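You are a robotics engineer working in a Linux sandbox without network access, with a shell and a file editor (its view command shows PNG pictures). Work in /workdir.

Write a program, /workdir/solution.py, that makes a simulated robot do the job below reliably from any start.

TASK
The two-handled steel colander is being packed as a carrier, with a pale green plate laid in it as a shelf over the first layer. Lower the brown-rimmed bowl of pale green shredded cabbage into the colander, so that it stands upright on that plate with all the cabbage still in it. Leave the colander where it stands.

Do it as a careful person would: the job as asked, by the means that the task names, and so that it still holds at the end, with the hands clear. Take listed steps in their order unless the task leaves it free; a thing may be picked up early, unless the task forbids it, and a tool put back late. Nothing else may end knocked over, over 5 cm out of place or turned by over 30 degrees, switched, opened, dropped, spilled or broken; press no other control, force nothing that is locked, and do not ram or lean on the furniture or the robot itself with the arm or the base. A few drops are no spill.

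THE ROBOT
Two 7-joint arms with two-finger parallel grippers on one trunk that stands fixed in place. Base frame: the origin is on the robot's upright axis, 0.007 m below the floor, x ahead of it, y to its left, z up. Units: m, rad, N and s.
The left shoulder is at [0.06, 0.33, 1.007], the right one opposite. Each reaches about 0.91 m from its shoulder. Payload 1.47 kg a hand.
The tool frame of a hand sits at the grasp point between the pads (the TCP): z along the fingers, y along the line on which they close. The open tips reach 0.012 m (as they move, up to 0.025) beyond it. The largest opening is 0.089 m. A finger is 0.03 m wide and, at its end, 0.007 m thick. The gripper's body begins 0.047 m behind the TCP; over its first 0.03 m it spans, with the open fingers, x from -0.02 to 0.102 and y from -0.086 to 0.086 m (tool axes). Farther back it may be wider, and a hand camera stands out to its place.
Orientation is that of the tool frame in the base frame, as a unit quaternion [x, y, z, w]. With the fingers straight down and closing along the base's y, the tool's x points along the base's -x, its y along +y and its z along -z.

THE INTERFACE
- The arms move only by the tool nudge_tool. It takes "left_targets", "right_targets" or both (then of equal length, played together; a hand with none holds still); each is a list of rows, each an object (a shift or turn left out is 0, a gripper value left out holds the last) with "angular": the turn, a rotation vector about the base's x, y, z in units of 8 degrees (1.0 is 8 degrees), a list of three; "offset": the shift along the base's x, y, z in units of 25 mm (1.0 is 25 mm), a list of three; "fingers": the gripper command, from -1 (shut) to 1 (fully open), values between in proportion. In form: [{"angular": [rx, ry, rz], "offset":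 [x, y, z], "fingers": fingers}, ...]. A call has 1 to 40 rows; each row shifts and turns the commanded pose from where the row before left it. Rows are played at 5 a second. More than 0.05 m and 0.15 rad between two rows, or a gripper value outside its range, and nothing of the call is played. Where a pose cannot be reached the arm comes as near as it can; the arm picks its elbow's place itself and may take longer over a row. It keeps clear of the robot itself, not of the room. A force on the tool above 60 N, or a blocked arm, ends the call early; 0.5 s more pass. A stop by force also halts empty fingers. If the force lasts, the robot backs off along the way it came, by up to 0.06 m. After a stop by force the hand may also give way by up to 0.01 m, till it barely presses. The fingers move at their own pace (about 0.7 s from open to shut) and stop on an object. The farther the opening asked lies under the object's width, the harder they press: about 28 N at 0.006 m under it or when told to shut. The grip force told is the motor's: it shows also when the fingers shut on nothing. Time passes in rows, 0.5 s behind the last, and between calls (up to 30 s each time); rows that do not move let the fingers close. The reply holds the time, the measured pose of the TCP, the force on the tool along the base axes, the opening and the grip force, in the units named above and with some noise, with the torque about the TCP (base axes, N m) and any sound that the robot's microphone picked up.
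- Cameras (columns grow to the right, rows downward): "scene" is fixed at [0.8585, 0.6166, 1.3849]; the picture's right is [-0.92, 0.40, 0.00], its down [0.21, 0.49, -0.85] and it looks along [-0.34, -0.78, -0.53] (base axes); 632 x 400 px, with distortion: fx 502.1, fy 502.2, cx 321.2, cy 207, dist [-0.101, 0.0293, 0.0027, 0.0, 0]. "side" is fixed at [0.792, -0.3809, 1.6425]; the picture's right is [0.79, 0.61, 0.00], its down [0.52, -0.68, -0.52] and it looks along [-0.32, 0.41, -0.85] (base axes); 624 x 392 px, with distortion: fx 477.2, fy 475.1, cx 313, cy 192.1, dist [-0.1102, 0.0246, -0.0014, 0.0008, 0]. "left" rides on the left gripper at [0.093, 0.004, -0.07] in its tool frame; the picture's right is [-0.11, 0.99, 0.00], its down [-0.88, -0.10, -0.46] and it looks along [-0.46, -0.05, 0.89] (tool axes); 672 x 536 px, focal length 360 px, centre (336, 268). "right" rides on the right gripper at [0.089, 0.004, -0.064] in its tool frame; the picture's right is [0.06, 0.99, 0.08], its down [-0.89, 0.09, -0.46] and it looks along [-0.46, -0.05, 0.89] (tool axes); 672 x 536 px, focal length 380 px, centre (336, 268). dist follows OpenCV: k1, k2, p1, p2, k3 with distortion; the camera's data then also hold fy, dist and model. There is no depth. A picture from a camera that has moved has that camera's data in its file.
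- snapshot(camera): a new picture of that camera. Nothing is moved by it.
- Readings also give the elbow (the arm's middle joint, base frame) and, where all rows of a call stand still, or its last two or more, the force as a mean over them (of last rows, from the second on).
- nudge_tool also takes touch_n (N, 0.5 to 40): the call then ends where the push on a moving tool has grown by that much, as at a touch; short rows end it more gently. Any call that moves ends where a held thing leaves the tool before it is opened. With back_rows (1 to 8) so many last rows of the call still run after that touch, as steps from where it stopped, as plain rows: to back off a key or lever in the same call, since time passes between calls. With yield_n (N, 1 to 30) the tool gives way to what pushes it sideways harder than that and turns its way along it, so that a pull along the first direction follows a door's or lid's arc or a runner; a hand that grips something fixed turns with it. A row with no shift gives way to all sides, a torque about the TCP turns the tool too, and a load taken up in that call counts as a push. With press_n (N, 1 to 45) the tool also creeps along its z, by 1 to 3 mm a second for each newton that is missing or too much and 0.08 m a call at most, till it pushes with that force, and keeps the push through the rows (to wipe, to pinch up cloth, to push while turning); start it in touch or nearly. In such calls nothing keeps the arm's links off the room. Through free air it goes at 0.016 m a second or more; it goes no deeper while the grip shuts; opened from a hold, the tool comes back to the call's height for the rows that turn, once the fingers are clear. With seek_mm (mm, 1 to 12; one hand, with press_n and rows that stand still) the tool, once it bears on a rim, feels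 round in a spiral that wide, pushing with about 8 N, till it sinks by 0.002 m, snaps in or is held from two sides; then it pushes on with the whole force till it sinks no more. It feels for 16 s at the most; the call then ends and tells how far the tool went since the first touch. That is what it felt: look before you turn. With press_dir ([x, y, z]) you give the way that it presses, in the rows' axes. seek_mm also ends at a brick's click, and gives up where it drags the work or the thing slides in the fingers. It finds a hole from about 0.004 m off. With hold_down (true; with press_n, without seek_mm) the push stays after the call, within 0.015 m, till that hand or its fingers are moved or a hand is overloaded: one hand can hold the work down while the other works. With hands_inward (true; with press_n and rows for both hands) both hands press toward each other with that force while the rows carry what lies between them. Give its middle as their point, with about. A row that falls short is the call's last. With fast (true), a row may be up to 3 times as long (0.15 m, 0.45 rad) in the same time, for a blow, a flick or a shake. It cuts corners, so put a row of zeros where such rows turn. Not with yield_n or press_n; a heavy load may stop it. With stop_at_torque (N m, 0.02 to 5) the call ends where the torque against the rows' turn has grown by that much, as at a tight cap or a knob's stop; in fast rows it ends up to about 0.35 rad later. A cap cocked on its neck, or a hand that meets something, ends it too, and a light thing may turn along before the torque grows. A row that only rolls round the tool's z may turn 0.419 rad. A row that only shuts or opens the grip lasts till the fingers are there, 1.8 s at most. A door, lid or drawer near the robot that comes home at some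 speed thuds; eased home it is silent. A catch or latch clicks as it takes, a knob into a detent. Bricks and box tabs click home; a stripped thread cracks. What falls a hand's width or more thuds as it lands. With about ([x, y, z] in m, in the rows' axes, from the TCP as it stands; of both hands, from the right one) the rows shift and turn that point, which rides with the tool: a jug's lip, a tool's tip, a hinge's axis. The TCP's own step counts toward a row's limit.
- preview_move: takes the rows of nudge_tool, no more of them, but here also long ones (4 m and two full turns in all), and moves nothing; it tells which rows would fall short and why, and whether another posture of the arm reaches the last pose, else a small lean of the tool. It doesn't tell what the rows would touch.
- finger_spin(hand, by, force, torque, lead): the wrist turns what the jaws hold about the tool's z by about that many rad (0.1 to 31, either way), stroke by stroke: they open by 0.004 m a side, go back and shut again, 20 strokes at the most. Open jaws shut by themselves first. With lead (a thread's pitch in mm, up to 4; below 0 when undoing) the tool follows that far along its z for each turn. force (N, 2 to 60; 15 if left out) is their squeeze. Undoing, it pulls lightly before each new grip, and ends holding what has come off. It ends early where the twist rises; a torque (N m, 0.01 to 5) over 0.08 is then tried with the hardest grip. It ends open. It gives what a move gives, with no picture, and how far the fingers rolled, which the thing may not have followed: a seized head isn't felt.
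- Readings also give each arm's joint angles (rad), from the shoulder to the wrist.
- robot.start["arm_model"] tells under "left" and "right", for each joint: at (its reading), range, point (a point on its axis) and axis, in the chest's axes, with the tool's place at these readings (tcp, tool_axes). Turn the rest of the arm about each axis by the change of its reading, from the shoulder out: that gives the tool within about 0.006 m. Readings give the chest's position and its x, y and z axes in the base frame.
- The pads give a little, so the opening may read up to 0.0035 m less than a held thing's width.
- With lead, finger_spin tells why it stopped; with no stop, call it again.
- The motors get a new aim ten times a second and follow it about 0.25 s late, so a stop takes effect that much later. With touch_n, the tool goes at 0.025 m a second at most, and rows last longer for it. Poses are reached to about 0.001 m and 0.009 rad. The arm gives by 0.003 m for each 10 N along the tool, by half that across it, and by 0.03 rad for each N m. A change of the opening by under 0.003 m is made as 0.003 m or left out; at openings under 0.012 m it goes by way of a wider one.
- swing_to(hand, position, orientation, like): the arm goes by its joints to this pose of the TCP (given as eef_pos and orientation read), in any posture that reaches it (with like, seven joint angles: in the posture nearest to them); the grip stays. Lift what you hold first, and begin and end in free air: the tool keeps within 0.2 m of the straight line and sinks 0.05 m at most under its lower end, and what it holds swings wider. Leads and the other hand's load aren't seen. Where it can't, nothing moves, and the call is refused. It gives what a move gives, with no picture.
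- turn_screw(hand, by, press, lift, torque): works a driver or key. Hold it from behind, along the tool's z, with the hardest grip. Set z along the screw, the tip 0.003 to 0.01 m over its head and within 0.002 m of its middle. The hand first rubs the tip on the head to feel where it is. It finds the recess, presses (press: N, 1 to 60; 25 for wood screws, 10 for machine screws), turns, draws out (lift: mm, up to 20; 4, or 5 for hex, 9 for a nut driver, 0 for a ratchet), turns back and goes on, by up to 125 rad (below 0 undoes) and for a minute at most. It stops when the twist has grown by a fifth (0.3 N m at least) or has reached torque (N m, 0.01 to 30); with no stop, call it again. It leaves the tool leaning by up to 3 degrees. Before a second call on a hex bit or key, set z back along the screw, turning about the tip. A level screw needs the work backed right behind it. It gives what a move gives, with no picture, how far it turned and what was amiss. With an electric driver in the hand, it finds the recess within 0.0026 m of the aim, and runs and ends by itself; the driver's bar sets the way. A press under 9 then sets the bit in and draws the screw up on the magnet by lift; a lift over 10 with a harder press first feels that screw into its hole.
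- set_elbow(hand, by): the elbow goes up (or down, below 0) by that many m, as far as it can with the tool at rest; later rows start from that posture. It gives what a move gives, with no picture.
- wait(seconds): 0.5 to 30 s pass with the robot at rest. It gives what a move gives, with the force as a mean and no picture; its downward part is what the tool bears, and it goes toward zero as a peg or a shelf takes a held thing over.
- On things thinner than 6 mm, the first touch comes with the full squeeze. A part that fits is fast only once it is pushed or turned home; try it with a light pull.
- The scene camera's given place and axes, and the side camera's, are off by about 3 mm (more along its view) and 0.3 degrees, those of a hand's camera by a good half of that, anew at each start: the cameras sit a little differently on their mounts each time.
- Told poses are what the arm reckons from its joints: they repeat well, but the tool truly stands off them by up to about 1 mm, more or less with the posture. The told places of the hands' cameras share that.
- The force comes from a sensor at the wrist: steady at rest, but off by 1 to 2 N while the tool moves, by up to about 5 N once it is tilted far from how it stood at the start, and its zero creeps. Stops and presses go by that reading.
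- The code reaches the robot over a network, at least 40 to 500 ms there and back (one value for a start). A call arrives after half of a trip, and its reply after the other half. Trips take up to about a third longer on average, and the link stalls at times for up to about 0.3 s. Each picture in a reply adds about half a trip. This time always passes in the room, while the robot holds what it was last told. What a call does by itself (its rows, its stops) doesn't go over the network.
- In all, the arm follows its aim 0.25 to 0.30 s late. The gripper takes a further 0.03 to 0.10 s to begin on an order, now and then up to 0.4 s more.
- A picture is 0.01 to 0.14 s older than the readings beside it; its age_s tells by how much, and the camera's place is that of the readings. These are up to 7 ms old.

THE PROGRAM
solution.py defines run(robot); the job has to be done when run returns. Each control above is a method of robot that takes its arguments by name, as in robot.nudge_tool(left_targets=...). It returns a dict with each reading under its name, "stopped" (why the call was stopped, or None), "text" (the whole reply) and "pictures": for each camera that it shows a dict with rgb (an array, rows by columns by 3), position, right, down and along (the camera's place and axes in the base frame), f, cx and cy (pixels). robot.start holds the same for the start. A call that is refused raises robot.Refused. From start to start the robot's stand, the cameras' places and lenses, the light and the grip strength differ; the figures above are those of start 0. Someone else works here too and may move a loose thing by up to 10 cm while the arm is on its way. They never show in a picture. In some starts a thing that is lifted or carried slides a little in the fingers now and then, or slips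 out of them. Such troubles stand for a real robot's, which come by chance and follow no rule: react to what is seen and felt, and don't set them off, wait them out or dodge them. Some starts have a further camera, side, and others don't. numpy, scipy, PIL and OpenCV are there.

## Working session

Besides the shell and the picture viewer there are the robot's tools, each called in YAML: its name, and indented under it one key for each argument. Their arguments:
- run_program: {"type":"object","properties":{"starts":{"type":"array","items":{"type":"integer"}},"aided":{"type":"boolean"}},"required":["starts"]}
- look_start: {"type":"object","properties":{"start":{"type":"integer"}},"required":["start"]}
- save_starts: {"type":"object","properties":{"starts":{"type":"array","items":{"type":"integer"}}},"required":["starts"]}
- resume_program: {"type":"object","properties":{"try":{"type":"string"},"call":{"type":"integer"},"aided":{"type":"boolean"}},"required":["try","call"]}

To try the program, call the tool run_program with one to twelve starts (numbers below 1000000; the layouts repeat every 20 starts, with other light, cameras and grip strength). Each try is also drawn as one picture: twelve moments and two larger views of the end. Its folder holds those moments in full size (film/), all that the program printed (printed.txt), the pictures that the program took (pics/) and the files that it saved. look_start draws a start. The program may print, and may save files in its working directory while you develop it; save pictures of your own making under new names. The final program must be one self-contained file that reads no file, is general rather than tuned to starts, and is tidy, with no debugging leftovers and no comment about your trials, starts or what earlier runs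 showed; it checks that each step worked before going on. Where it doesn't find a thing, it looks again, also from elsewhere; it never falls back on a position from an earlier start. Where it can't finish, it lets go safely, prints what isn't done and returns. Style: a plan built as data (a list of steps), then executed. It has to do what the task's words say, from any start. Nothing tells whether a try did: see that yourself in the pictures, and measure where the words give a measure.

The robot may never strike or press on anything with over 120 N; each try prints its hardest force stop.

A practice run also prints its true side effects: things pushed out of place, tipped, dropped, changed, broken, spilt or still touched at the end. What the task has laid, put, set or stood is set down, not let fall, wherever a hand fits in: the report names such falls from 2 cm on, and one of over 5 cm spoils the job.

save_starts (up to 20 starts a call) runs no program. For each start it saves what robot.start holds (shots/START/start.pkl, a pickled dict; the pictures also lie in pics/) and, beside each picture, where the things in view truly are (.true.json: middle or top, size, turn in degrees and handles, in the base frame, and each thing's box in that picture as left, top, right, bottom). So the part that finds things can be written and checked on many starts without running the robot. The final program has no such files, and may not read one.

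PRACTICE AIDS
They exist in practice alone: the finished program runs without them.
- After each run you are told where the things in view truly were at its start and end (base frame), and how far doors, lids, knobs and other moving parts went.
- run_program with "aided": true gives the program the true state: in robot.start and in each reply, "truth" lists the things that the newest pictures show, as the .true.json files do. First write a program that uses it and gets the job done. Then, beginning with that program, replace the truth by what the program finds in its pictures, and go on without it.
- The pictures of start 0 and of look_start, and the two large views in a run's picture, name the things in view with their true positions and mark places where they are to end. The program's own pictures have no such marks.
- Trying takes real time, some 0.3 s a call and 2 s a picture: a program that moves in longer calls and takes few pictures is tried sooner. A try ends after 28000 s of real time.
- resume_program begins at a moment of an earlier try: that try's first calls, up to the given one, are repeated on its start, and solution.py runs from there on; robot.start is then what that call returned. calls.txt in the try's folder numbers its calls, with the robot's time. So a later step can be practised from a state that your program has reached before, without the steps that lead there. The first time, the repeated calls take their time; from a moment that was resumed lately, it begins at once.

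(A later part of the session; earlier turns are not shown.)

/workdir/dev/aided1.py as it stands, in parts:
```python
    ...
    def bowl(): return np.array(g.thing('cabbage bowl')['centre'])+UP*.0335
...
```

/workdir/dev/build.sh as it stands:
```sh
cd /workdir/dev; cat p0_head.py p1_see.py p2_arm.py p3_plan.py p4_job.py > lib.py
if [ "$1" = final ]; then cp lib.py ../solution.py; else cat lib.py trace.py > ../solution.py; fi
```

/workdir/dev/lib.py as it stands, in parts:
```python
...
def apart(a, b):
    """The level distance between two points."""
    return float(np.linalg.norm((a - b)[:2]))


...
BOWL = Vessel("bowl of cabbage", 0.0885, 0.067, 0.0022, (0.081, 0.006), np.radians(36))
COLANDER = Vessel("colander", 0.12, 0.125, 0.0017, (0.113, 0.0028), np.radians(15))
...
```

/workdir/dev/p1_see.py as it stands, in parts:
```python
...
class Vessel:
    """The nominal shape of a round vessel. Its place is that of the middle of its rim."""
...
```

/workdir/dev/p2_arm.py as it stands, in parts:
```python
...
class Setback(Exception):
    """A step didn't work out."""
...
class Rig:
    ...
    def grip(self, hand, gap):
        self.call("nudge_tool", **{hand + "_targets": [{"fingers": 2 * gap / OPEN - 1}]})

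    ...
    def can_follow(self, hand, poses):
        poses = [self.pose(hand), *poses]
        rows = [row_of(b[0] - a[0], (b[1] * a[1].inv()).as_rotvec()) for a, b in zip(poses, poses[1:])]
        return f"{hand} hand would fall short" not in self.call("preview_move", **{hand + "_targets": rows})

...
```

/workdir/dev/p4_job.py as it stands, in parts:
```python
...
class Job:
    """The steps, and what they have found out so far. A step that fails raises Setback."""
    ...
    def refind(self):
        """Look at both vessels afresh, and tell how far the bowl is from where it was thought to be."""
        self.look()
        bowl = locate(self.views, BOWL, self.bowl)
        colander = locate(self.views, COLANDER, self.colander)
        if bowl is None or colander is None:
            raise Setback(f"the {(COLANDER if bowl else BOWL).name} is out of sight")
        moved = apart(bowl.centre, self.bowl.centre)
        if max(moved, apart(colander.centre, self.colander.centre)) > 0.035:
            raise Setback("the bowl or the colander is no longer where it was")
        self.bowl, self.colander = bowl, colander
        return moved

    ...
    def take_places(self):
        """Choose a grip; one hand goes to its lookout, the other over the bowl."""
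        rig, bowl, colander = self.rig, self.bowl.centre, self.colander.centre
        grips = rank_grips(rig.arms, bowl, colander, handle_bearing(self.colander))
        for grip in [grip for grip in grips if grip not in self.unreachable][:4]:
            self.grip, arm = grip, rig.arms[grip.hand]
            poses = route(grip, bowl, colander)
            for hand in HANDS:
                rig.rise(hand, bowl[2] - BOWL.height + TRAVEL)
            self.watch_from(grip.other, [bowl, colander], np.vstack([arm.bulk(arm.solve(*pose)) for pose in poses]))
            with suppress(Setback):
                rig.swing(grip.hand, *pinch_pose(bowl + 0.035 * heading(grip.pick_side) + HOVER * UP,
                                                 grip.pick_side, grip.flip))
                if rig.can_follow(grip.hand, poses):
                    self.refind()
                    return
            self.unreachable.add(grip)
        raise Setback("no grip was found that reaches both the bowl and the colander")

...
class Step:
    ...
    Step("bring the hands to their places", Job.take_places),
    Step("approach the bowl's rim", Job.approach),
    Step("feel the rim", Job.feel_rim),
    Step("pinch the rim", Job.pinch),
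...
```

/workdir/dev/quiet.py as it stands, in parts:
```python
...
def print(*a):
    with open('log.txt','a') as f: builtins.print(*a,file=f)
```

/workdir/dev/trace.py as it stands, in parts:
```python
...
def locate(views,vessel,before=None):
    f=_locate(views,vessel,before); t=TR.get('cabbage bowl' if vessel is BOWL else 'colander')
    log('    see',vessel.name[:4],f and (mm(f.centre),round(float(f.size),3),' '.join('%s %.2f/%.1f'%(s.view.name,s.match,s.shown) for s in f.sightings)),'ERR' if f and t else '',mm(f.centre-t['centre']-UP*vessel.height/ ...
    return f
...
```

```bash
cd /workdir && cat dev/p0_head.py dev/p1_see.py
```

```text
"""Stand the bowl of cabbage on the plate in the colander.

One hand pinches the bowl by its rim and carries it; the other holds its camera over the work.
Both vessels are found by fitting their round rims in all the cameras' pictures.
"""
from contextlib import suppress
from dataclasses import dataclass
from typing import Callable

import cv2
import numpy as np
from scipy.spatial.transform import Rotation as Rot

UP = np.array([0.0, 0.0, 1.0])
HANDS = ("left", "right")


def unit(v):
    return v / np.linalg.norm(v, axis=-1, keepdims=True)


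def wrap(angle):
    return (angle + np.pi) % (2 * np.pi) - np.pi


def heading(angle):
    return np.stack([np.cos(angle), np.sin(angle), np.zeros_like(angle)], -1)


def around(count):
    return np.linspace(0, 2 * np.pi, count, endpoint=False)


def apart(a, b):
    """The level distance between two points."""
    return float(np.linalg.norm((a - b)[:2]))


def frame(z, y):
    """The rotation with this z axis whose y axis lies nearest to the given one."""
    y = unit(y - z * (y @ z))
    return Rot.from_matrix(np.stack([np.cross(y, z), y, z], 1))


# ---------------------------------------------------------------- seeing

@dataclass(frozen=True)
class Vessel:
    """The nominal shape of a round vessel. Its place is that of the middle of its rim."""
    name: str
    radius: float
    height: float
    lip: float          # radius of the rim's rounded edge
    inner: tuple        # radius and depth of the rim's inner border
    slope: float        # of the wall under the rim, from the upright


BOWL = Vessel("bowl of cabbage", 0.0885, 0.067, 0.0022, (0.081, 0.006), np.radians(36))
COLANDER = Vessel("colander", 0.12, 0.125, 0.0017, (0.113, 0.0028), np.radians(15))

SEARCH_AREA = ((0.05, 1.15), (-0.6, 0.6))
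TABLE_HEIGHTS = np.arange(0.715, 0.81, 0.015)
CELL = 0.003
PALE_GREEN = np.float32([0.6, 1.0, 0.8])        # the way from the brown rim's colour to that inside it
LEAST_MATCH = 0.33
GOOD_MATCH = 0.6


class View:
    """A picture with its camera's geometry, in colours that don't depend on the exposure."""

    def __init__(self, name, picture, blockers):
        self.name, self.picture, self.blockers = name, picture, blockers
        self.position = np.array(picture["position"], float)
        self.axes = np.array([picture["right"], picture["down"], picture["along"]], float)
        self.focal = picture["f"]
        red, green, blue = cv2.split(np.log(np.asarray(picture["rgb"], np.float32) + 20))
        self.colours = cv2.merge([(red + green + blue) / 3, 3 * (green - red), 1.5 * (green - blue)])
        self.edge_maps = {}

    def project(self, points):
        """The pixels of these points, and which of them lie in the picture."""
        local = (points - self.position) @ self.axes.T
        depth = np.maximum(local[..., 2], 1e-3)
        x, y = np.clip(local[..., 0] / depth, -2, 2), np.clip(local[..., 1] / depth, -2, 2)
        k1, k2, p1, p2, k3 = self.picture.get("dist", np.zeros(5))
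        r2 = x * x + y * y
        gain = 1 + r2 * (k1 + r2 * (k2 + r2 * k3))
        u = self.picture["cx"] + self.focal * (x * gain + 2 * p1 * x * y + p2 * (r2 + 2 * x * x))
        v = self.picture["cy"] + self.picture.get("fy", self.focal) * (
            y * gain + p1 * (r2 + 2 * y * y) + 2 * p2 * x * y)
        rows, columns = self.colours.shape[:2]
        inside = (r2 < 3) & (u > 2) & (u < columns - 3) & (v > 2) & (v < rows - 3)
        return np.stack([u, v], -1).astype(np.float32), inside

    def shows(self, points):
        """Which points lie in the picture and behind none of the blocking spheres."""
        rays = points - self.position
        lengths = np.linalg.norm(rays, axis=1, keepdims=True)
        centres = self.blockers[:, :3] - self.position
        along = (rays / lengths) @ centres.T
        miss = (centres ** 2).sum(1) - along ** 2
        hidden = (along > 0) & (along < lengths + 0.01) & (miss < self.blockers[:, 3] ** 2)
        return self.project(points)[1] & ~hidden.any(1)

    def pixel_size(self, point):
        return max(0.03, (point - self.position) @ self.axes[2]) / self.focal

    def edges(self, blur):
        level = int(np.clip(round(2 * np.log2(blur)), 0, 6))
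        if level not in self.edge_maps:
            self.edge_maps[level] = edge_map(self.colours, 2 ** (level / 2))
        return self.edge_maps[level]


def sample(image, pixels):
    return cv2.remap(image, pixels, None, cv2.INTER_LINEAR, borderMode=cv2.BORDER_REPLICATE)


def edge_map(colours, blur):
    """Per pixel, scaled to peak near 1: any edge's doubled direction, and the way to pale green."""
    smooth = cv2.GaussianBlur(colours, (0, 0), blur)
    dx = cv2.Sobel(smooth, -1, 1, 0, scale=blur / 8)
    dy = cv2.Sobel(smooth, -1, 0, 1, scale=blur / 8)
    window = np.ones((2 * int(round(1.3 * blur)) + 1,) * 2, np.uint8)
    xx, yy, xy = (dx * dx).sum(2), (dy * dy).sum(2), (dx * dy).sum(2)
    peak = cv2.dilate(xx + yy, window) + 0.03 ** 2
    px, py = dx @ PALE_GREEN, dy @ PALE_GREEN
    pale = px * px + py * py
    gain = np.sqrt(pale) / (cv2.dilate(pale, window) + 0.06 ** 2)
    return cv2.merge([(xx - yy) / peak, 2 * xy / peak, px * gain, py * gain])


def cabbage_map(colours):
    """From 0 to 1, how far each cell of a plan view is yellow-green and finely broken up."""
    light = cv2.GaussianBlur(colours[..., 0], (0, 0), 0.4)
    grain = np.abs(light - cv2.medianBlur(light, 5))
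    rough = cv2.GaussianBlur(np.clip(grain / 0.025 - 0.4, 0, 1), (0, 0), 3)
    tint = cv2.GaussianBlur(colours, (0, 0), 3)
    return (np.clip((rough - 0.22) / 0.3, 0, 1) * np.clip((tint[..., 1] + 0.55) / 0.25, 0, 1)
            * np.clip((tint[..., 2] - 0.03) / 0.15, 0, 1))


def plan_view(view, grid):
    """The picture's colours laid on a level grid, and which cells it covers."""
    pixels, inside = view.project(grid)
    blur = max(0.3, 0.3 * CELL * view.focal / max(0.15, view.position[2] - grid[0, 0, 2] + 0.1))
    return sample(cv2.GaussianBlur(view.colours, (0, 0), blur), pixels), inside


def level_grid(xs, ys, height):
    x, y = np.meshgrid(np.arange(*xs, CELL), np.arange(*ys, CELL))
    return np.stack([x, y, np.full_like(x, height)], -1)


def rim_votes(view, vessel, grid):
    """For each cell of a level grid, how much the picture looks like the vessel's rim round it."""
    colours, inside = plan_view(view, grid)
    edges = edge_map(colours, 1.2) * inside[..., None]
    steps = np.arange(-int(vessel.radius / CELL) - 4, int(vessel.radius / CELL) + 5) * CELL
    x, y = np.meshgrid(steps, steps)
    radius, angle = np.hypot(x, y), np.arctan2(y, x)

    def gather(image, weights, wave=1.0):
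        kernel = (weights * wave / weights.sum()).astype(np.float32)
        return cv2.filter2D(np.ascontiguousarray(image), -1, kernel, borderType=cv2.BORDER_CONSTANT)

    if vessel is COLANDER:
        ring = np.exp(-0.5 * ((radius - vessel.radius) / 0.0025) ** 2)
        votes = gather(edges[..., 0], ring, np.cos(2 * angle)) + gather(edges[..., 1], ring, np.sin(2 * angle))
        return np.maximum(votes - 0.1, 0)
    ring = np.exp(-0.5 * ((radius - vessel.radius + 0.007) / 0.0025) ** 2)
    votes = -gather(edges[..., 2], ring, np.cos(angle)) - gather(edges[..., 3], ring, np.sin(angle))
    return np.maximum(votes, 0) * gather(cabbage_map(colours) * inside, radius < 0.65 * vessel.radius)


def candidates(views, vessel, area, heights):
    """The likeliest places of the vessel's rim, best first."""
    grids = np.array([level_grid(*area, height) for height in heights])
    slack = np.ones((3, 3), np.uint8)
    votes = np.array([sum(cv2.blur(cv2.dilate(rim_votes(view, vessel, grid), slack), (3, 3)) for view in views)
                      for grid in grids])
    for _ in range(3):
        best = grids[np.unravel_index(votes.argmax(), votes.shape)]
        yield best
        votes[np.linalg.norm((grids - best)[..., :2], axis=-1) < 0.05] = -1


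def rim_match(view, vessel, centres, axes, blur):
    """For many poses of a rim, how well the picture's edges agree at each place round it."""
    angles = around(72)
    first = unit(np.cross([0.0, 1.0, 0.0], axes))[:, None]
    second = np.cross(axes[:, None], first)
    outward = first * np.cos(angles)[:, None] + second * np.sin(angles)[:, None]
    tangent = second * np.cos(angles)[:, None] - first * np.sin(angles)[:, None]
    centres, axes = centres[:, None], axes[:, None]
    core = centres + outward * (vessel.radius - vessel.lip) - axes * vessel.lip
    rays = core - view.position
    across = unit(np.cross(rays, tangent))
    border = centres + outward * vessel.inner[0] - axes * vessel.inner[1]
    inset = np.minimum(((border - core) * across).sum(-1, keepdims=True), -vessel.lip)
    outer_pixels, inside = view.project(core + across * vessel.lip)
    run = view.project(core + across * vessel.lip + tangent * 1e-3)[0] - outer_pixels
    run /= np.linalg.norm(run, axis=-1, keepdims=True) + 1e-9
    nx, ny = -run[..., 1], run[..., 0]
    outer = sample(view.edges(blur), outer_pixels)
    inner = sample(view.edges(blur), view.project(core + across * inset)[0])

    def edge(found):
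        return found[..., 0] * (nx * nx - ny * ny) + found[..., 1] * 2 * nx * ny

    def paler_inside(found):
        return -(found[..., 2] * nx + found[..., 3] * ny)

    from_outside = (rays * (outward * np.cos(vessel.slope) - axes * np.sin(vessel.slope))).sum(-1) < 0
    if vessel is BOWL:
        return inside * (np.where(from_outside, edge(inner), edge(outer)) + paler_inside(inner)) / 2
    share = np.where(from_outside, 0.5, 0.35)
    outline = (edge(outer) + np.maximum(paler_inside(outer), 0)) / 2
    return inside * ((1 - share) * outline + share * edge(inner))


@dataclass
class Sighting:
    """A rim of the nominal size as one picture shows it."""
    view: View
    centre: np.ndarray
    axis: np.ndarray
    match: float
    shown: float


def fit_rim(view, vessel, poses, spread, reach):
    """Narrow down on the rim's best pose; poses turns rows of parameters into centres and axes."""
    random = np.random.default_rng(0)
    mean, scatter = np.zeros(len(spread)), np.diag(np.square(spread))
    for stage in range(2 * len(spread) + 2):
        (centre,), (axis,) = poses(mean[None])
        first = unit(np.cross([0.0, 1.0, 0.0], axis))
        rim = heading(around(72)) @ np.array([first, np.cross(axis, first), axis])
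        shown = view.shows(centre + vessel.radius * rim)
        if shown.mean() < 0.3:
            return None
        trials = random.multivariate_normal(mean, scatter, len(spread) * (140 if stage == 0 else 55))
        blur = max(reach * 0.6 ** stage, 0.0007) / view.pixel_size(centre)
        scores = rim_match(view, vessel, *poses(trials), blur)[:, shown].mean(1)
        best = trials[np.argsort(scores)[-5 * len(spread):]]
        mean, scatter = best.mean(0), 1.3 * np.cov(best.T) + 0.08 * scatter
    centres, axes = poses(mean[None])
    match = rim_match(view, vessel, centres, axes, 1.4 * blur)[0, shown].mean()
    return Sighting(view, centres[0], axes[0], match, shown.mean()) if match > LEAST_MATCH else None


def sight_level(view, vessel, guess):
    """Fit a level rim near the guess."""
    ray = guess - view.position
    to_base = frame(unit(ray), view.axes[1])

    def poses(shifts):
        return guess + to_base.apply(shifts), np.tile(UP, (len(shifts), 1))
    return fit_rim(view, vessel, poses, [0.004, 0.004, 0.004 + 0.012 * np.linalg.norm(ray)], 0.003)


def sight_tilted(view, guess, axis, pivot, turns, shifts):
    """Fit the bowl's rim where it may have turned about the pivot, and shifted, by up to these vectors."""
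    turns, shifts = np.array(turns), np.array(shifts)

    def poses(parameters):
        amounts = np.sin(parameters)
        turn = Rot.from_rotvec(amounts[:, :len(turns)] @ turns)
        return pivot + turn.apply(guess - pivot) + amounts[:, len(turns):] @ shifts, turn.apply(axis)
    return fit_rim(view, BOWL, poses, np.full(len(turns) + len(shifts), 0.6), 0.003)


@dataclass
class Found:
    """A level rim as all the pictures that agree show it."""
    centre: np.ndarray
    size: float         # as a share of the nominal size
    sightings: list


def fuse(sightings, vessel, before):
    """Weigh sightings by their cameras' errors; an earlier find steadies the height and size."""
    sightings = list(sightings)
    while True:
        rows, values = [[0, 0, 0, 1 / 0.015]], [1 / 0.015]
        if before:
            rows = [[0, 0, 0, 1 / 0.008], [0, 0, 1 / 0.003, 0]]
            values = [before.size / 0.008, before.centre[2] / 0.003]
        priors = len(rows)
        for sighting in sightings:
            view = sighting.view
            ray = sighting.centre - view.position
            distance, along = np.linalg.norm(ray), np.outer(unit(ray), unit(ray))
            mounting = np.hypot(0.003, 0.005 * distance) * (0.55 if view.name in HANDS else 1.0)
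            ranging = distance * (0.005 + 0.4 * view.pixel_size(sighting.centre) / vessel.radius)
            weight = (np.eye(3) - along) / mounting + along / np.hypot(1.5 * mounting, ranging / sighting.shown ** 2)
            weight *= min(1.0, sighting.shown / 0.7)
            rows.extend(weight @ np.c_[np.eye(3), -ray])
            values.extend(weight @ view.position)
        solution = np.linalg.lstsq(np.array(rows), np.array(values), rcond=None)[0]
        misfit = np.linalg.norm((np.array(rows) @ solution - values)[priors:].reshape(-1, 3), axis=1)
        if misfit.max() < 4 or len(sightings) == 1:
            return Found(solution[:3], solution[3], sightings)
        del sightings[int(np.argmax(misfit / [s.match * s.shown for s in sightings]))]


def cabbage_share(view, centre):
    """How much of what shows inside a rim at this place looks like shredded cabbage."""
    grid = level_grid(centre[0] + np.array([-0.075, 0.075]), centre[1] + np.array([-0.075, 0.075]), centre[2] - 0.01)
    middle = np.linalg.norm((grid - centre)[..., :2], axis=-1) < 0.5 * BOWL.radius
    shown = view.shows(grid[middle])
    return cabbage_map(plan_view(view, grid)[0])[middle][shown].sum() / max(shown.sum(), len(shown) / 2)


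def locate(views, vessel, before=None):
    """Find the vessel anywhere in reach, or within a short slide of where it was before."""
    area, heights = SEARCH_AREA, TABLE_HEIGHTS + vessel.height
    if before:
        area, heights = before.centre[:2, None] + [-0.27, 0.27], before.centre[2:]
    for guess in candidates(views, vessel, area, heights):
        best = {}
        for _ in range(2):
            for view in views:
                known = best.get(view.name)
                if known is None or known.match < GOOD_MATCH:
                    sighting = sight_level(view, vessel, guess)
                    if sighting and (known is None or sighting.match > known.match):
                        best[view.name] = sighting
            if not best:
                break
            found = fuse(best.values(), vessel, before)
            guess = found.centre
        if best and is_convincing(found, vessel):
            return found
    return None


def is_convincing(found, vessel):
    evidence = sum((s.match - LEAST_MATCH) * s.shown for s in found.sightings)
    if evidence < 0.13 or abs(found.size - 1) > 0.06:
        return False
    return vessel is COLANDER or max(cabbage_share(s.view, s.centre) for s in found.sightings) > 0.72


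def handle_bearing(colander):
    """The direction of the line through the colander's two wire handles."""
    corners = np.array([[0.123, -0.036], [0.141, -0.033], [0.148, -0.025], [0.148, 0.025],
                        [0.141, 0.033], [0.123, 0.036]])
    pieces = list(zip(corners[::2], corners[1::2], (4, 10, 4)))
    wire = np.vstack([np.linspace(a, b, count) for a, b, count in pieces]) @ [1, 1j]
    runs = np.vstack([np.tile(unit(b - a), (count, 1)) for a, b, count in pieces]) @ [1, 1j]
    bearings = around(120)
    turns = np.exp(1j * bearings)[:, None]
    votes = np.zeros(len(bearings))
    for sighting in colander.sightings:
        view, responses = sighting.view, []
        edges = view.edges(0.001 / view.pixel_size(sighting.centre))
        for aside in np.linspace(-0.004, 0.004, 7):
            flat = np.array([(wire + runs * (1j * aside + ahead)) * turns for ahead in (0, 0.001)])
            points = sighting.centre + np.stack([flat.real, flat.imag, np.full(flat.shape, -0.004)], -1)
            (pixels, further), (inside, _) = view.project(points)
            angle = np.angle((further - pixels) @ [1, 1j])
            found = sample(edges, pixels)
            responses.append(-(found[..., 0] * np.cos(2 * angle) + found[..., 1] * np.sin(2 * angle)) * inside)
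        votes += np.mean(responses, axis=(0, 2))
    return bearings[np.argmax(votes[:60] + votes[60:])]
```

```bash
cd /workdir && cat dev/p2_arm.py dev/p3_plan.py
```

```text
# ---------------------------------------------------------------- the arms

OPEN = 0.089
ROWS_A_SECOND = 5


class Setback(Exception):
    """A step didn't work out."""


class OutOfReach(Setback):
    """A hand didn't get to where it was sent."""


class Arm:
    """The kinematics and the rough bulk of one arm."""

    def __init__(self, start, hand):
        model = start["arm_model"][hand]
        chest, axes = np.array(start["chest position"]), np.array(start["chest axes"])
        self.home = np.array(model["at"])
        self.points = chest + np.array(model["point"]) @ axes
        self.axes = np.array(model["axis"]) @ axes
        self.tcp = chest + np.array(model["tcp"]) @ axes
        self.tool = Rot.from_quat(start[hand + "_orientation"])

    def forward(self, joints):
        """The tool's place and rotation, and each joint's point and axis."""
        turns = Rot.from_rotvec(self.axes * (joints - self.home)[:, None]).as_matrix()
        turn, shift, points, axes = np.eye(3), np.zeros(3), [], []
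        for own, point, axis in zip(turns, self.points, self.axes):
            points.append(turn @ point + shift)
            axes.append(turn @ axis)
            turn = turn @ own
            shift = points[-1] - turn @ point
        return turn @ self.tcp + shift, Rot.from_matrix(turn) * self.tool, np.array(points), np.array(axes)

    def solve(self, position, rotation):
        """Joint angles for this pose with the elbow straight up, or None."""
        bearing = np.arctan2(*(position - self.points[0])[1::-1])
        joints = np.array([bearing * np.sign(self.axes[0, 2]), 0.2, 0.0, 1.8, 0.0, 1.3, 0.0])
        free, aim = [0, 1, 3, 4, 5], rotation.apply(UP)
        for _ in range(25):
            tcp, tool, points, axes = self.forward(joints)
            along = tool.apply(UP)
            error = np.r_[position - tcp, 0.3 * (aim - along)]
            if np.linalg.norm(error) < 1e-3:
                joints[6] = wrap((rotation * tool.inv()).as_rotvec() @ axes[6])
                return joints
            jacobian = np.hstack([np.cross(axes, tcp - points), 0.3 * np.cross(axes, along)])[free].T
            step = np.linalg.solve(jacobian.T @ jacobian + 1e-4 * np.eye(5), jacobian.T @ error)
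            joints[free] += step / max(1.0, np.abs(step).max() / 0.3)
        return None

    def bulk(self, joints):
        """Spheres (x, y, z, radius) that fill the arm from its foot to the gripper's body."""
        tcp, tool, points, _ = self.forward(np.array(joints))
        chain = [points[0] - 0.25 * UP, points[0], points[3], points[5], points[6], tcp - tool.apply(0.09 * UP)]
        links = np.vstack([np.linspace(a, b, 5) for a, b in zip(chain, chain[1:])])
        return np.vstack([spheres(links, 0.055), spheres(tcp + tool.apply([[0.085, 0, -0.075]]), 0.035)])


def spheres(centres, radius):
    return np.c_[centres, np.full(len(centres), radius)]


def finger_bulk(position, rotation, gap):
    """Spheres that fill the fingers at this opening."""
    back = 0.013 * (gap / OPEN) ** 2
    parts = [(x, side * (gap / 2 + y), z - back, radius)
             for side in (-1, 1) for x in (-0.009, 0.0, 0.009)
             for y, z, radius in ((0.003, 0.018, 0.008), (0.005, 0.006, 0.009), (0.006, -0.008, 0.01),
                                  (0.014, -0.024, 0.014), (0.028, -0.042, 0.02))]
    parts = np.array(parts)
    return np.c_[position + rotation.apply(parts[:, :3]), parts[:, 3]]


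def bowl_bulk(centre):
    return np.vstack([spheres(centre + 0.066 * heading(around(16)) - 0.012 * UP, 0.025),
                      spheres([centre - 0.018 * UP], 0.058)])


class Rig:
    """The robot's controls in metres and radians, with its latest readings."""

    def __init__(self, robot):
        self.robot = robot
        self.readings = dict(robot.start)
        self.cameras = list(robot.start["pictures"])
        self.arms = {hand: Arm(robot.start, hand) for hand in HANDS}
        self.mounts = {hand: self.mount(hand, robot.start["pictures"][hand]) for hand in HANDS}

    def mount(self, hand, picture):
        """The hand camera's place and rotation in the tool frame, and its half field of view."""
        position, rotation = self.pose(hand)
        axes = Rot.from_matrix(np.stack([picture["right"], picture["down"], picture["along"]], 1))
        return (rotation.inv().apply(picture["position"] - position), rotation.inv() * axes,
                np.array([picture["cx"], picture["cy"]]) / picture["f"])

    def call(self, control, **arguments):
        try:
            reply = getattr(self.robot, control)(**arguments)
        except self.robot.Refused as refusal:
            raise Setback(f"{control} was refused: {refusal}") from refusal
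        self.readings.update(reply)
        return reply

    def pose(self, hand):
        return np.array(self.readings[hand + "_eef_pos"]), Rot.from_quat(self.readings[hand + "_orientation"])

    def gap(self, hand):
        return self.readings[hand + "_finger_gap"]

    def bulk(self, hand):
        return self.arms[hand].bulk(self.readings[hand + "_joint angles"])

    def is_holding(self, hand):
        return self.gap(hand) > 0.002 and self.readings[hand + "_gripper_force"] > 8

    def load(self, hand):
        """The downward force on the tool at rest."""
        return -self.call("wait", seconds=0.5)[hand + "_ft_force"][2]

    def rows(self, hand, position, rotation, speed, gap):
        """Rows that ease the tool along a straight line to this pose."""
        start, turned = self.pose(hand)
        shift = position - start
        turn = np.zeros(3) if rotation is None else (rotation * turned.inv()).as_rotvec()
        seconds = max(np.linalg.norm(shift) / speed, np.linalg.norm(turn) / 0.45)
        count = int(np.clip(np.ceil(seconds * ROWS_A_SECOND), 1, 40))
        pace = np.minimum(np.minimum(np.arange(count) + 1, count - np.arange(count)), 3)
        fingers = {} if gap is None else {"fingers": 2 * gap / OPEN - 1}
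        return [{**row_of(shift * share, turn * share), **fingers} for share in pace / pace.sum()]

    def move(self, hand, position, rotation=None, speed=0.12, gap=None, touch=None):
        """Go straight to this pose; True if a touch ended the move on the way."""
        arguments = {hand + "_targets": self.rows(hand, position, rotation, speed, gap)}
        if touch:
            arguments["touch_n"] = touch
        held = self.is_holding(hand) and gap is None
        stopped = self.call("nudge_tool", **arguments)["stopped"]
        if held and not self.is_holding(hand):
            raise Setback("the bowl slipped out of the fingers")
        if stopped and touch and "as much as was asked" in stopped:
            return True
        if stopped or np.linalg.norm(self.pose(hand)[0] - position) > 0.008:
            raise OutOfReach(stopped or f"the {hand} hand fell short")
        return False

    def feel(self, hand, position, speed, touch):
        """Creep toward the position; True once a touch comes twice at the same spot."""
        way, last = unit(position - self.pose(hand)[0]), None
        for _ in range(5):
            if not self.move(hand, position, speed=speed, touch=touch):
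                return False
            spot = self.pose(hand)[0]
            if last is not None and abs((spot - last) @ way) < 0.0015:
                return True
            last = spot
            self.move(hand, spot - 0.004 * way, speed=0.02)
        return False

    def grip(self, hand, gap):
        self.call("nudge_tool", **{hand + "_targets": [{"fingers": 2 * gap / OPEN - 1}]})

    def rise(self, hand, height, gap=None):
        position = self.pose(hand)[0]
        if position[2] < height - 0.002:
            self.move(hand, np.r_[position[:2], height], gap=gap)

    def swing(self, hand, position, rotation):
        joints = self.arms[hand].solve(position, rotation)
        if joints is None:
            raise OutOfReach(f"the {hand} hand can't reach its place")
        stopped = self.call("swing_to", hand=hand, position=position.tolist(),
                            orientation=rotation.as_quat().tolist(), like=joints.tolist())["stopped"]
        if stopped or np.linalg.norm(self.pose(hand)[0] - position) > 0.02:
            raise OutOfReach(stopped or f"the {hand} hand fell short")

    def can_follow(self, hand, poses):
        poses = [self.pose(hand), *poses]
        rows = [row_of(b[0] - a[0], (b[1] * a[1].inv()).as_rotvec()) for a, b in zip(poses, poses[1:])]
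        return f"{hand} hand would fall short" not in self.call("preview_move", **{hand + "_targets": rows})

    def view(self, camera, picture=None, carried=None):
        """A view from this camera, new unless a picture is given, with what blocks it."""
        picture = picture or self.call("snapshot", camera=camera)["pictures"][camera]
        blockers = [self.bulk(hand) for hand in HANDS if hand != camera]
        blockers += [finger_bulk(*self.pose(hand), self.gap(hand)) for hand in HANDS]
        if carried is not None:
            blockers.append(bowl_bulk(carried))
        return View(camera, picture, np.vstack(blockers))


def row_of(shift, turn):
    return {"offset": (shift / 0.025).tolist(), "angular": (np.degrees(turn) / 8).tolist()}


# ---------------------------------------------------------------- choosing the grip

BITE = 0.008                    # the TCP this far down the wall: the pads then hold by their whole length
SET_TILT = np.radians(4)        # far side down at the plate, to keep the knuckle off the colander's rim
HOVER = 0.165                   # over the bowl's rim
CARRY = 0.045                   # the bowl's foot over the colander's rim
TRAVEL = 0.3                    # over the table, for swings of an empty hand


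@dataclass(frozen=True)
class Grip:
    """Which hand takes the rim, which way round, and on which side at each end of the way."""
    hand: str
    flip: int
    pick_side: float
    set_side: float

    @property
    def other(self):
        return HANDS[1 - HANDS.index(self.hand)]


def pinch_pose(centre, side, flip, size=1.0):
    """The tool's pose on a level bowl: the fingers lie along its wall, one in and one out."""
    outward = heading(side)
    along = -outward * np.sin(BOWL.slope) - UP * np.cos(BOWL.slope)
    return centre + outward * (size * BOWL.radius - 0.0015) + along * BITE, frame(along, flip * outward)


def pick_poses(bowl, side, flip):
    return [pinch_pose(bowl + lift * UP, side, flip) for lift in (0, COLANDER.height + CARRY)]


def set_poses(colander, side, flip):
    return [pinch_pose(colander - 0.01 * heading(side) + lift * UP, side, flip) for lift in (BOWL.height + CARRY, 0)]


def route(grip, bowl, colander):
    return pick_poses(bowl, grip.pick_side, grip.flip) + set_poses(colander, grip.set_side, grip.flip)


def excess(amount, scale):
    return (max(0.0, amount) / scale) ** 2


def strain(joints):
    """A cost for a folded or stretched elbow and for a wrist that is straight or far round."""
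    if joints is None:
        return np.inf
    return (excess(joints[3] - 2.45, 0.2) + excess(1.25 - joints[3], 0.3) + excess(0.55 - joints[5], 0.2)
            + excess(abs(joints[4]) - 1.1, 0.3) + excess(abs(joints[6]) - 2.2, 0.25))


def clearance(first, second):
    distances = np.linalg.norm(first[:, None, :3] - second[:, :3], axis=-1)
    return (distances - first[:, None, 3] - second[:, 3]).min()


def rank_grips(arms, bowl, colander, handles):
    """Grips by ease of reach and by room to the robot itself, the colander and its handles."""
    sides, ranked = np.radians(np.arange(45, 316, 15)), []
    for hand, other in (HANDS, HANDS[::-1]):
        arm = arms[hand]
        column = np.linspace(-0.25 * UP, 0.3 * UP, 8)
        fixed = np.vstack([spheres(arms[other].points[0] + column, 0.09),
                           spheres(arm.points[0] * UP + column, 0.02)])

        def effort(poses):
            postures = [arm.solve(*pose) for pose in poses]
            if any(joints is None for joints in postures):
                return np.inf, 0.0
            room = min(clearance(arm.bulk(joints), fixed) for joints in postures)
            return sum(map(strain, postures)) + excess(0.06 - room, 0.015), postures[0][6]

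        for flip in (1, -1):
            picks = [effort(pick_poses(bowl, side, flip)) for side in sides]
            sets = [effort(set_poses(colander, side, flip)) for side in sides]
            for pick_side, (pick_cost, pick_roll) in zip(sides, picks):
                position, rotation = pinch_pose(bowl, pick_side, flip)
                body = position + rotation.apply([[0.09, 0, -0.06], [0, 0, -0.15]])
                pick_cost += excess(0.21 - min(apart(point, colander) for point in body), 0.012)
                for set_side, (set_cost, set_roll) in zip(sides, sets):
                    off_handle = np.degrees(abs(wrap(2 * (set_side - handles)))) / 2
                    cost = pick_cost + set_cost + (pick_side - set_side) ** 2 + excess(48 - off_handle, 6)
                    if np.isfinite(cost) and abs(pick_roll - set_roll) < 2.7 and abs(pick_side - set_side) < 2.2:
                        ranked.append((cost, Grip(hand, flip, pick_side, set_side)))
    return [grip for _, grip in sorted(ranked, key=lambda entry: entry[0])]


def rank_lookouts(rig, hand, places, busy):
    """Poses from which this hand's camera shows the places and its arm keeps off the busy spheres."""
    arm, (offset, axes, field) = rig.arms[hand], rig.mounts[hand]
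    outline = np.vstack([place + 0.13 * heading(around(12)) for place in places])
    ranked = []
    for distance in (0.25, 0.33, 0.41, 0.5, 0.6):
        for outward in heading(np.radians(np.arange(75, 286, 15))):
            lean = np.arctan2(distance, 0.36) - 0.36
            rotation = frame(-outward * np.sin(lean) - UP * np.cos(lean), np.cross(outward, UP))
            eye = np.mean(places, axis=0) + outward * distance + 0.36 * UP
            position = eye - rotation.apply(offset)
            joints = arm.solve(position, rotation)
            if joints is None or abs(joints[6]) > 2.95:
                continue
            x, y, depth = (rotation * axes).inv().apply(outline - eye).T
            unseen = (abs(x) > field[0] * depth) | (y < -field[1] * depth) | (y > 0.25 * depth)
            cost = (0.3 * strain(joints) + excess(0.14 - clearance(arm.bulk(joints)[10:], busy), 0.025)
                    + distance / 0.1 + 10 * unseen.mean())
            ranked.append((cost, (position, rotation)))
    return [pose for _, pose in sorted(ranked, key=lambda entry: entry[0])]
```

```bash
cd /workdir && python3 - <<'EOF'
import re
p='dev/p4_job.py'
s=open(p).read()
old=s[s.index("        bowl = locate(self.views, BOWL, self.bowl)\n"):s.index("        moved = apart(bowl.centre, self.bowl.centre)")]
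new='''        bowl = locate(self.views, BOWL, self.bowl)
        if bowl is None:
            raise Setback("the bowl of cabbage is out of sight")
        colander = locate(self.views, COLANDER, self.colander) or self.colander     # the arm may hide it for now
'''
s=s.replace(old,new)
s=s.replace('''                if rig.can_follow(grip.hand, poses):
                    self.refind()
                    return
''','''                if rig.can_follow(grip.hand, poses):
                    return
''')
s=s.replace('''    Step("approach the bowl's rim", Job.approach),
''','''    Step("see that nothing has moved meanwhile", Job.refind),
    Step("approach the bowl's rim", Job.approach),
''')
open(p,'w').write(s)
EOF
grep -n "\.name" dev/p*.py; cat dev/trace.py; cat dev/inject2.py; cat dev/inject.py; cat dev/brief.py
```

```text
dev/p1_see.py:30:        self.name, self.picture, self.blockers = name, picture, blockers
dev/p1_see.py:253:            mounting = np.hypot(0.003, 0.005 * distance) * (0.55 if view.name in HANDS else 1.0)
dev/p1_see.py:283:                known = best.get(view.name)
dev/p1_see.py:287:                        best[view.name] = sighting
dev/p4_job.py:367:            print(f"Couldn't {step.name}: {setback}.")
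dev/p4_job.py:372:    print("Not done: " + "; ".join(left.name for left in PLAN[PLAN.index(step):]) + ".")


# ---- development trace (not part of the final program)
import pickle, time
def log(*a):
    with open('log.txt','a') as f: print(*a,file=f)
def mm(v): return np.round(np.asarray(v)*1e3,1).tolist()
TR={}
_call=Rig.call
def call(self,control,**k):
    try: r=_call(self,control,**k)
    except Setback as e: log('  REFUSED',e); raise
    for t in r.get('truth') or []: TR[t['name']]=t
    if control=='preview_move': log('  preview',r['text'][:200])
    elif control!='snapshot':
        h=k.get('hand') or ('left' if 'left_targets' in k else 'right' if 'right_targets' in k else TR.get('h','left')); TR['h']=h
        b=TR.get('cabbage bowl')
        log(' ',control[:5],h[0],r['clock'],r[h+'_eef_pos'],'F',r[h+'_ft_force'],'M%.2f'%np.linalg.norm(r[h+'_moment']),r[h+'_finger_gap'],r[h+'_gripper_force'],*((b['centre'],b['tilt']) if b else ()),
            *[l[:150] if 'as was asked' not in l else 'TOUCH' for l in r['text'].split('\n') if not l.startswith(('left_','right_','chest','left joints','right joints','clock'))])
    return r
Rig.call=call
_locate=locate
def locate(views,vessel,before=None):
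    f=_locate(views,vessel,before); t=TR.get('cabbage bowl' if vessel is BOWL else 'colander')
    log('    see',vessel.name[:4],f and (mm(f.centre),round(float(f.size),3),' '.join('%s %.2f/%.1f'%(s.view.name,s.match,s.shown) for s in f.sightings)),'ERR' if f and t else '',mm(f.centre-t['centre']-UP*vessel.height/2) if f and t else '')
    return f
_st=sight_tilted
def sight_tilted(*a):
    s=_st(*a); log('    tilted',s and (mm(s.centre),'tilt %.1f match %.2f'%(tilt(s.axis,UP),s.match))); return s
_sh=Job.sight_held; NH=[0]
def sh(self,view):
    b=TR.get('cabbage bowl'); NH[0]+=1
    if b: pickle.dump(dict(pic=view.picture,block=view.blockers,name=view.name,pose=(self.rig.pose(self.hand)[0],self.rig.pose(self.hand)[1].as_quat()),gap=self.rig.gap(self.hand),truth=b,hang=self.hang,flip=self.grip.flip,size=self.bowl.size),open('held%02d.pkl'%NH[0],'wb'))
    r=_sh(self,view)
    if b:
        p,R=self.rig.pose(self.hand); log('    HELDERR',mm(r[0]-r[1]*.0335-R.inv().apply(b['centre']-p)))
    return r
Job.sight_held=sh
_ch=Job.check_hold
def ch(self):
    r=_ch(self); f=self.firm_hang(); log('    hold',mm(self.hang[0]-f[0]),'%.1f'%tilt(self.hang[1],f[1]),r[1]); return r
Job.check_hold=ch
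def traced(step):
    def act(job):
        log('STEP',step.name); t=time.process_time()
        try: step.act(job)
        except Setback as e: log('SETBACK',e); raise
        if step.act is Job.take_places: log('GRIP',job.grip.hand,job.grip.flip,np.degrees([job.grip.pick_side,job.grip.set_side]))
        if step.act is Job.feel_rim:
            p,R,al=job.rim_pose(); b=TR.get('cabbage bowl')
            log('FELT',mm((job.pick[0]-p)@al),b and mm(R.inv().apply(job.pick[0]-pinch_pose(np.array(b['centre'])+UP*.0335,job.grip.pick_side,job.grip.flip)[0])))
    return Step(step.name,act,step.handling)
PLAN=[traced(s) for s in PLAN]

# ---- development: hand cameras only; the fingers open once at some height over the plate
_run=run
def run(robot):
    robot.start['pictures'].pop('side',None); robot.start['pictures'].pop('scene',None)
    once=[]
    real=PLAN[7]
    def act(j):
        if once: return real.act(j)
        once.append(1)
        p,R=j.set_pose(); h=0.03 if j.colander.centre[1]<0 else 0.08
        j.rig.move(j.hand,p+h*UP,R,speed=0.05); j.rig.grip(j.hand,0.03); j.rig.load(j.hand)
        j.rig.move(j.hand,j.rig.pose(j.hand)[0]-0.03*R.apply(UP)); j.rig.grip(j.hand,0.0)
        raise Setback('test drop')
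    PLAN[7]=Step(real.name,act)
    _run(robot)

# ---- development: stand-ins for moved things and a missing camera
_run=run
def run(robot):
    robot.start['pictures'].pop('side',None)
    job=Job(robot)
    for s in PLAN[:5]: s.act(job)
    B,C=job.bowl.centre,job.colander.centre
    d=np.array([-0.06,0,0]) if B[0]<0.35 else unit((C-B)*[1,1,0])*0.1
    h=job.hand; p=job.pick[0]
    job.rig.move(h,p+0.03*UP,speed=0.04); job.rig.move(h,p+0.03*UP+d,speed=0.04); job.rig.move(h,p+0.01*UP+d,speed=0.04)
    job.stand(B[2]); job.release(); job.look()
    log('=========== relocated')
    global Job_
    once=set()
    def shifted(step,what,by):
        def act(j):
            step.act(j)
            if step.name not in once:
                once.add(step.name); f=getattr(j,what); f.centre=f.centre+by; log('SHIFTED',what,by)
        return Step(step.name,act,step.handling)
    PLAN[1]=shifted(PLAN[1],'bowl',np.array([0.0,0.07,0]))
    PLAN[5]=shifted(PLAN[5],'colander',np.array([-0.06,0.07,0]))
    real=Job.__init__
    Job.__init__=lambda self,r: self.__dict__.update(job.__dict__)
    _run(robot)
import sys,re,glob,json
import numpy as np
for d in sys.argv[1:]:
    L=open(d+'/log.txt').read().split('\n')
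    g=lambda k:[l.strip()[len(k):].strip() for l in L if l.strip().startswith(k)]
    he=[np.linalg.norm(eval(x)) for x in g('HELDERR')]
    holds=['%d/%d'%(np.linalg.norm(eval(x[:x.index(']')+1])),float(x[x.index(']')+1:].split()[0])) for x in g('hold ')]
    F=max(np.linalg.norm(eval(m)) for m in re.findall(r' F (\[.*?\])','\n'.join(L)))
    cams=len(set(f.split('_')[-1] for f in glob.glob(d+'/pics/*.png')+glob.glob(d+'/pics/*.jpg')))
    print(d.split('/')[-1],'cams',cams,g('GRIP'),'felt',g('FELT'),'holds',' '.join(holds),'helderr %.0f'%max(he or [0]),'Fmax %.0f'%F,'end',(g('tilted') or [''])[-1][-22:],[x[:150] for x in g('SETBACK')+g('REFUSED')] or '')
```

```bash
cd /workdir && python3 - <<'EOF'
p='dev/p1_see.py'
s=open(p).read()
s=s.replace('''its rim."""
    name: str
    radius: float''','''its rim."""
    radius: float''')
s=s.replace('Vessel("bowl of cabbage", ','Vessel(').replace('Vessel("colander", ','Vessel(')
open(p,'w').write(s)
p='dev/trace.py'
s=open(p).read()
s=s.replace("vessel.name[:4]","'bowl' if vessel is BOWL else 'cola'")
open(p,'w').write(s)
p='dev/inject2.py'
s=open(p).read()
s=s.replace("PLAN[7]","PLAN[8]")
open(p,'w').write(s)
p='dev/inject.py'
s=open(p).read()
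s=s.replace("PLAN[:5]","PLAN[:6]").replace("PLAN[5]","PLAN[6]").replace("PLAN[1]","PLAN[2]")
open(p,'w').write(s)
EOF
sh dev/build.sh && cat dev/inject2.py >> solution.py && python3 -c "
import solution; print([s.name for s in solution.PLAN], solution.BOWL)"
```

```text
['find the bowl of cabbage and the colander', 'bring the hands to their places', 'see that nothing has moved meanwhile', "approach the bowl's rim", 'feel the rim', 'pinch the rim', 'lift the bowl', 'carry the bowl over the colander', 'lower the bowl onto the plate', 'let go and clear the hand', 'check the result'] Vessel(radius=0.0885, height=0.067, lip=0.0022, inner=(0.081, 0.006), slope=np.float64(0.6283185307179586))
```

run_program:
  starts: [12]
  aided: true

```text
start 12: the program ran to its end; ended at 576 s after 378 calls; force stops 0; side effects: none; picture: runs/015_start12/film.png
truly, at the start (base frame, m): cabbage bowl middle [0.723, 0.146, 0.8], turned -8.0 degrees; side plate middle [0.81, -0.155, 0.828], turned -71.0 degrees
truly, at the end (base frame, m): cabbage bowl middle [0.729, 0.135, 0.8], turned -21.0 degrees; side plate middle [0.81, -0.155, 0.828], turned -71.0 degrees; shredded cabbage middle [0.684, 0.124, 0.798], turned -19.0 degrees; shredded cabbage middle [0.699, 0.173, 0.799], turned -20.0 degrees; shredded cabbage middle [0.702, 0.098, 0.8], turned -19.0 degrees; shredded cabbage middle [0.729, 0.136, 0.799], turned -18.0 degrees; shredded cabbage middle [0.731, 0.179, 0.799], turned -21.0 degrees; shredded cabbage middle [0.746, 0.091, 0.799], turned -19.0 degrees; shredded cabbage middle [0.771, 0.16, 0.799], turned -19.0 degrees; shredded cabbage middle [0.769, 0.122, 0.799], turned -19.0 degrees; serving spoon middle [0.907, 0.081, 0.783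], turned -5.0 degrees; steel plate middle [0.93, 0.068, 0.781], turned 37.0 degrees; serving spoon middle [0.902, 0.033, 0.783], turned -6.0 degrees; steel plate middle [0.93, 0.068, 0.777], turned 37.0 degrees; colander middle [0.806, -0.158, 0.829], turned -14.0 degrees
Couldn't lift the bowl: the colander is out of sight.
Couldn't lift the bowl: the colander is out of sight.
Couldn't lift the bowl: the colander is out of sight.
Couldn't lift the bowl: the colander is out of sight.
Couldn't lift the bowl: the colander is out of sight.
Couldn't lift the bowl: the colander is out of sight.
Couldn't lift the bowl: the colander is out of sight.
Couldn't lift the bowl: the colander is out of sight.
Couldn't lift the bowl: the colander is out of sight.
Not done: lift the bowl; carry the bowl over the colander; lower the bowl onto the plate; let go and clear the hand; check the result.
```

```bash
cd /workdir && head -70 runs/015_start12/log.txt | cut -c1-200; ls runs/015_start12/pics | head -20
```

```text
STEP find the bowl of cabbage and the colander
    see cola None  
  nudge l 2.4 [0.4401, 0.6791, 1.1052] F [0.0, 0.0, 0.0] M0.00 0.089 0.1 [0.723, 0.146, 0.8] 0
  swing l 5.2 [0.5551, 0.2008, 1.1701] F [0.2, -0.2, -0.1] M0.03 0.089 0.1 [0.723, 0.146, 0.8] 0
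  nudge r 6.1 [0.4061, -0.2221, 1.1051] F [0.0, 0.1, -0.3] M0.01 0.089 0.1 [0.723, 0.146, 0.8] 0
  swing r 8.1 [0.4056, -0.0146, 1.1716] F [0.0, 0.0, 0.0] M0.02 0.089 0.1 [0.723, 0.146, 0.8] 0
    see cola ([808.0, -159.4, 891.2], 1.0, 'right 0.57/1.0 left 0.57/0.9')  
    see bowl None  
    see bowl ([723.9, 143.6, 832.8], 1.005, 'right 0.67/1.0 left 0.73/0.9') ERR [0.9, -2.4, -0.7]
STEP bring the hands to their places
  swing l 13.7 [0.4931, 0.2714, 1.2128] F [0.5, 0.3, -0.1] M0.08 0.089 0.1 [0.723, 0.146, 0.8] 0
  swing r 16.4 [0.6063, 0.1439, 0.9913] F [-0.1, -0.2, -0.2] M0.07 0.089 0.1 [0.723, 0.146, 0.8] 0
  preview every row is in reach
GRIP right -1 [180. 210.]
STEP see that nothing has moved meanwhile
    see bowl ([722.8, 145.4, 832.9], 1.005, 'right 0.68/1.0 left 0.75/0.7') ERR [-0.2, -0.6, -0.6]
    see cola None  
STEP approach the bowl's rim
  nudge r 19.4 [0.6065, 0.1454, 0.8719] F [-0.1, -0.1, 0.1] M0.04 0.0 16.7 [0.723, 0.146, 0.8] 0
    see bowl ([724.1, 144.5, 832.4], 1.006, 'right 0.67/0.9 left 0.72/0.7') ERR [1.1, -1.5, -1.1]
    see cola ([810.2, -160.1, 892.5], 1.003, 'left 0.51/1.0') ERR [4.2, -2.1, 1.0]
STEP feel the rim
  nudge r 22.2 [0.6179, 0.1444, 0.8592] F [0.1, 0.1, -0.3] M0.02 0.0 17.0 [0.723, 0.146, 0.8] 0
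  nudge r 25.0 [0.6226, 0.1447, 0.8525] F [-0.2, -0.1, 0.4] M0.06 0.0 16.8 [0.723, 0.146, 0.8] 0 TOUCH
  nudge r 26.1 [0.6204, 0.1443, 0.8557] F [0.0, -0.2, -0.3] M0.07 0.0 16.9 [0.723, 0.146, 0.8] 0
  nudge r 28.1 [0.6225, 0.1443, 0.8516] F [0.0, 0.0, -0.1] M0.02 0.0 16.7 [0.724, 0.146, 0.8] 0 TOUCH
FELT 0.7 [-1.5, -1.0, 1.3]
STEP pinch the rim
  nudge r 29.2 [0.6181, 0.1441, 0.8548] F [0.4, -0.2, -0.2] M0.06 0.0 17.3 [0.724, 0.146, 0.8] 0
  nudge r 30.6 [0.6182, 0.1443, 0.8552] F [0.4, -0.1, -0.2] M0.05 0.0198 0.0 [0.724, 0.146, 0.8] 0
  wait r 31.8 [0.6182, 0.1443, 0.8551] F [0.3, -0.2, -0.1] M0.07 0.0198 0.1 [0.724, 0.146, 0.8] 0
  nudge r 34.5 [0.6399, 0.1443, 0.824] F [-0.3, 0.1, 0.3] M0.03 0.0198 0.0 [0.724, 0.146, 0.8] 0
  nudge r 35.9 [0.641, 0.1449, 0.8259] F [-0.7, 1.1, 2.0] M0.09 0.0051 19.9 [0.722, 0.144, 0.8] 0
  wait r 37.1 [0.641, 0.1446, 0.8259] F [-0.6, 1.3, 2.4] M0.09 0.0051 20.0 [0.722, 0.144, 0.8] 0
STEP lift the bowl
  nudge r 38.6 [0.642, 0.1446, 0.8394] F [0.2, -0.1, -4.3] M0.34 0.0051 20.2 [0.723, 0.144, 0.813] 0
  wait r 39.8 [0.6419, 0.1444, 0.8392] F [0.0, -0.1, -4.9] M0.34 0.0051 20.4 [0.723, 0.144, 0.813] 0
    tilted ([723.2, 142.3, 844.6], 'tilt 0.5 match 0.68')
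    HELDERR [-1.8, -1.2, 1.5]
    hold [-1.9, -1.5, -0.6] 0.0 True
  nudge r 45.2 [0.6418, 0.1442, 1.0] F [0.0, 0.0, -4.9] M0.33 0.0051 20.9 [0.723, 0.144, 0.974] 0
    tilted ([722.5, 143.2, 1005.9], 'tilt 0.6 match 0.70')
    HELDERR [-0.9, -1.6, 0.8]
    hold [-1.0, -1.7, -1.3] 0.2 True
    see cola None  
    see cola None  
SETBACK the colander is out of sight
  nudge r 49.6 [0.6422, 0.1444, 0.8427] F [0.1, 0.0, -4.4] M0.38 0.0051 19.9 [0.724, 0.144, 0.817] 0
  wait r 50.8 [0.6421, 0.1445, 0.8429] F [0.1, -0.1, -4.5] M0.37 0.0051 20.1 [0.723, 0.144, 0.818] 0
  wait r 52.0 [0.6421, 0.1445, 0.8429] F [0.0, 0.0, -4.5] M0.37 0.0051 20.3 [0.723, 0.144, 0.818] 0
  nudge r 55.6 [0.6419, 0.1446, 0.8255] F [0.3, 0.3, -2.1] M0.22 0.0051 20.3 [0.724, 0.144, 0.801] 1 TOUCH
  nudge r 56.5 [0.6418, 0.1446, 0.8254] F [-0.3, -0.1, -1.1] M0.19 0.0051 20.1 [0.724, 0.144, 0.801] 1
  wait r 57.7 [0.6417, 0.1446, 0.8253] F [-0.1, 0.2, -0.6] M0.15 0.0051 20.6 [0.724, 0.144, 0.801] 1
    tilted ([721.4, 143.7, 832.9], 'tilt 0.5 match 0.68')
    HELDERR [-0.2, -2.8, -0.2]
    hold [-1.0, -2.3, -2.1] 0.4 True
  nudge r 59.7 [0.6415, 0.1444, 0.825] F [-0.1, 0.0, -0.1] M0.03 0.016 0.1 [0.723, 0.144, 0.8] 0
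  nudge r 62.2 [0.6154, 0.1446, 0.8603] F [0.2, -0.3, -0.2] M0.06 0.016 0.1 [0.723, 0.144, 0.8] 0
  nudge r 64.5 [0.6153, 0.1448, 1.0327] F [-0.1, 0.2, -0.3] M0.04 0.016 0.0 [0.723, 0.144, 0.8] 0
STEP find the bowl of cabbage and the colander
    see cola None  
  swing l 67.8 [0.4766, 0.3428, 1.1953] F [0.6, 0.0, -0.3] M0.08 0.089 0.1 [0.723, 0.144, 0.8] 0
  nudge r 69.3 [0.6151, 0.1447, 1.1038] F [0.1, 0.0, -0.2] M0.04 0.016 0.1 [0.723, 0.144, 0.8] 0
  swing r 71.7 [0.419, 0.021, 1.1721] F [0.2, 0.1, -0.4] M0.03 0.016 0.0 [0.723, 0.144, 0.8] 0
  nudge r 73.2 [0.4194, 0.0208, 1.172] F [0.1, 0.2, -0.3] M0.03 0.089 0.0 [0.723, 0.144, 0.8] 0
    see cola ([806.6, -158.3, 892.0], 1.001, 'right 0.53/1.0 left 0.52/1.0') ERR [0.6, -0.3, 0.5]
    see bowl None  
    see bowl ([723.5, 142.2, 833.6], 1.007, 'right 0.67/1.0 left 0.72/1.0') ERR [0.5, -1.8, 0.1]
STEP bring the hands to their places
  swing l 77.8 [0.4926, 0.2713, 1.2139] F [0.6, 0.1, -0.1] M0.09 0.089 0.0 [0.723, 0.144, 0.8] 0
000_left.json
000_left.png
000_right.json
000_right.png
000_scene.json
000_scene.png
000_side.json
000_side.png
006_right.json
006_right.png
007_left.json
007_left.png
012_right.json
012_right.png
013_left.json
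013_left.png
016_right.json
016_right.png
017_left.json
017_left.png
```

```bash
cd /workdir && ls runs/015_start12/pics | grep png | sed -n 9,20p; python3 - <<'EOF'
from PIL import Image
import glob
fs=sorted(glob.glob('runs/015_start12/pics/*.png'))
fs=[f for f in fs if 30<=int(f.split('/')[-1][:3])<=34]
print(fs)
ims=[Image.open(f) for f in fs[-3:]]+[Image.open('runs/015_start12/pics/000_scene.png')]
W=Image.new('RGB',(672*2,536*2))
for i,im in enumerate(ims): W.paste(im,((i%2)*672,(i//2)*536))
W.save('/tmp/m.png')
EOF
```

```text
016_right.png
017_left.png
033_right.png
036_right.png
037_left.png
046_right.png
051_right.png
052_left.png
059_right.png
060_left.png
065_right.png
066_left.png
['runs/015_start12/pics/033_right.png']
```

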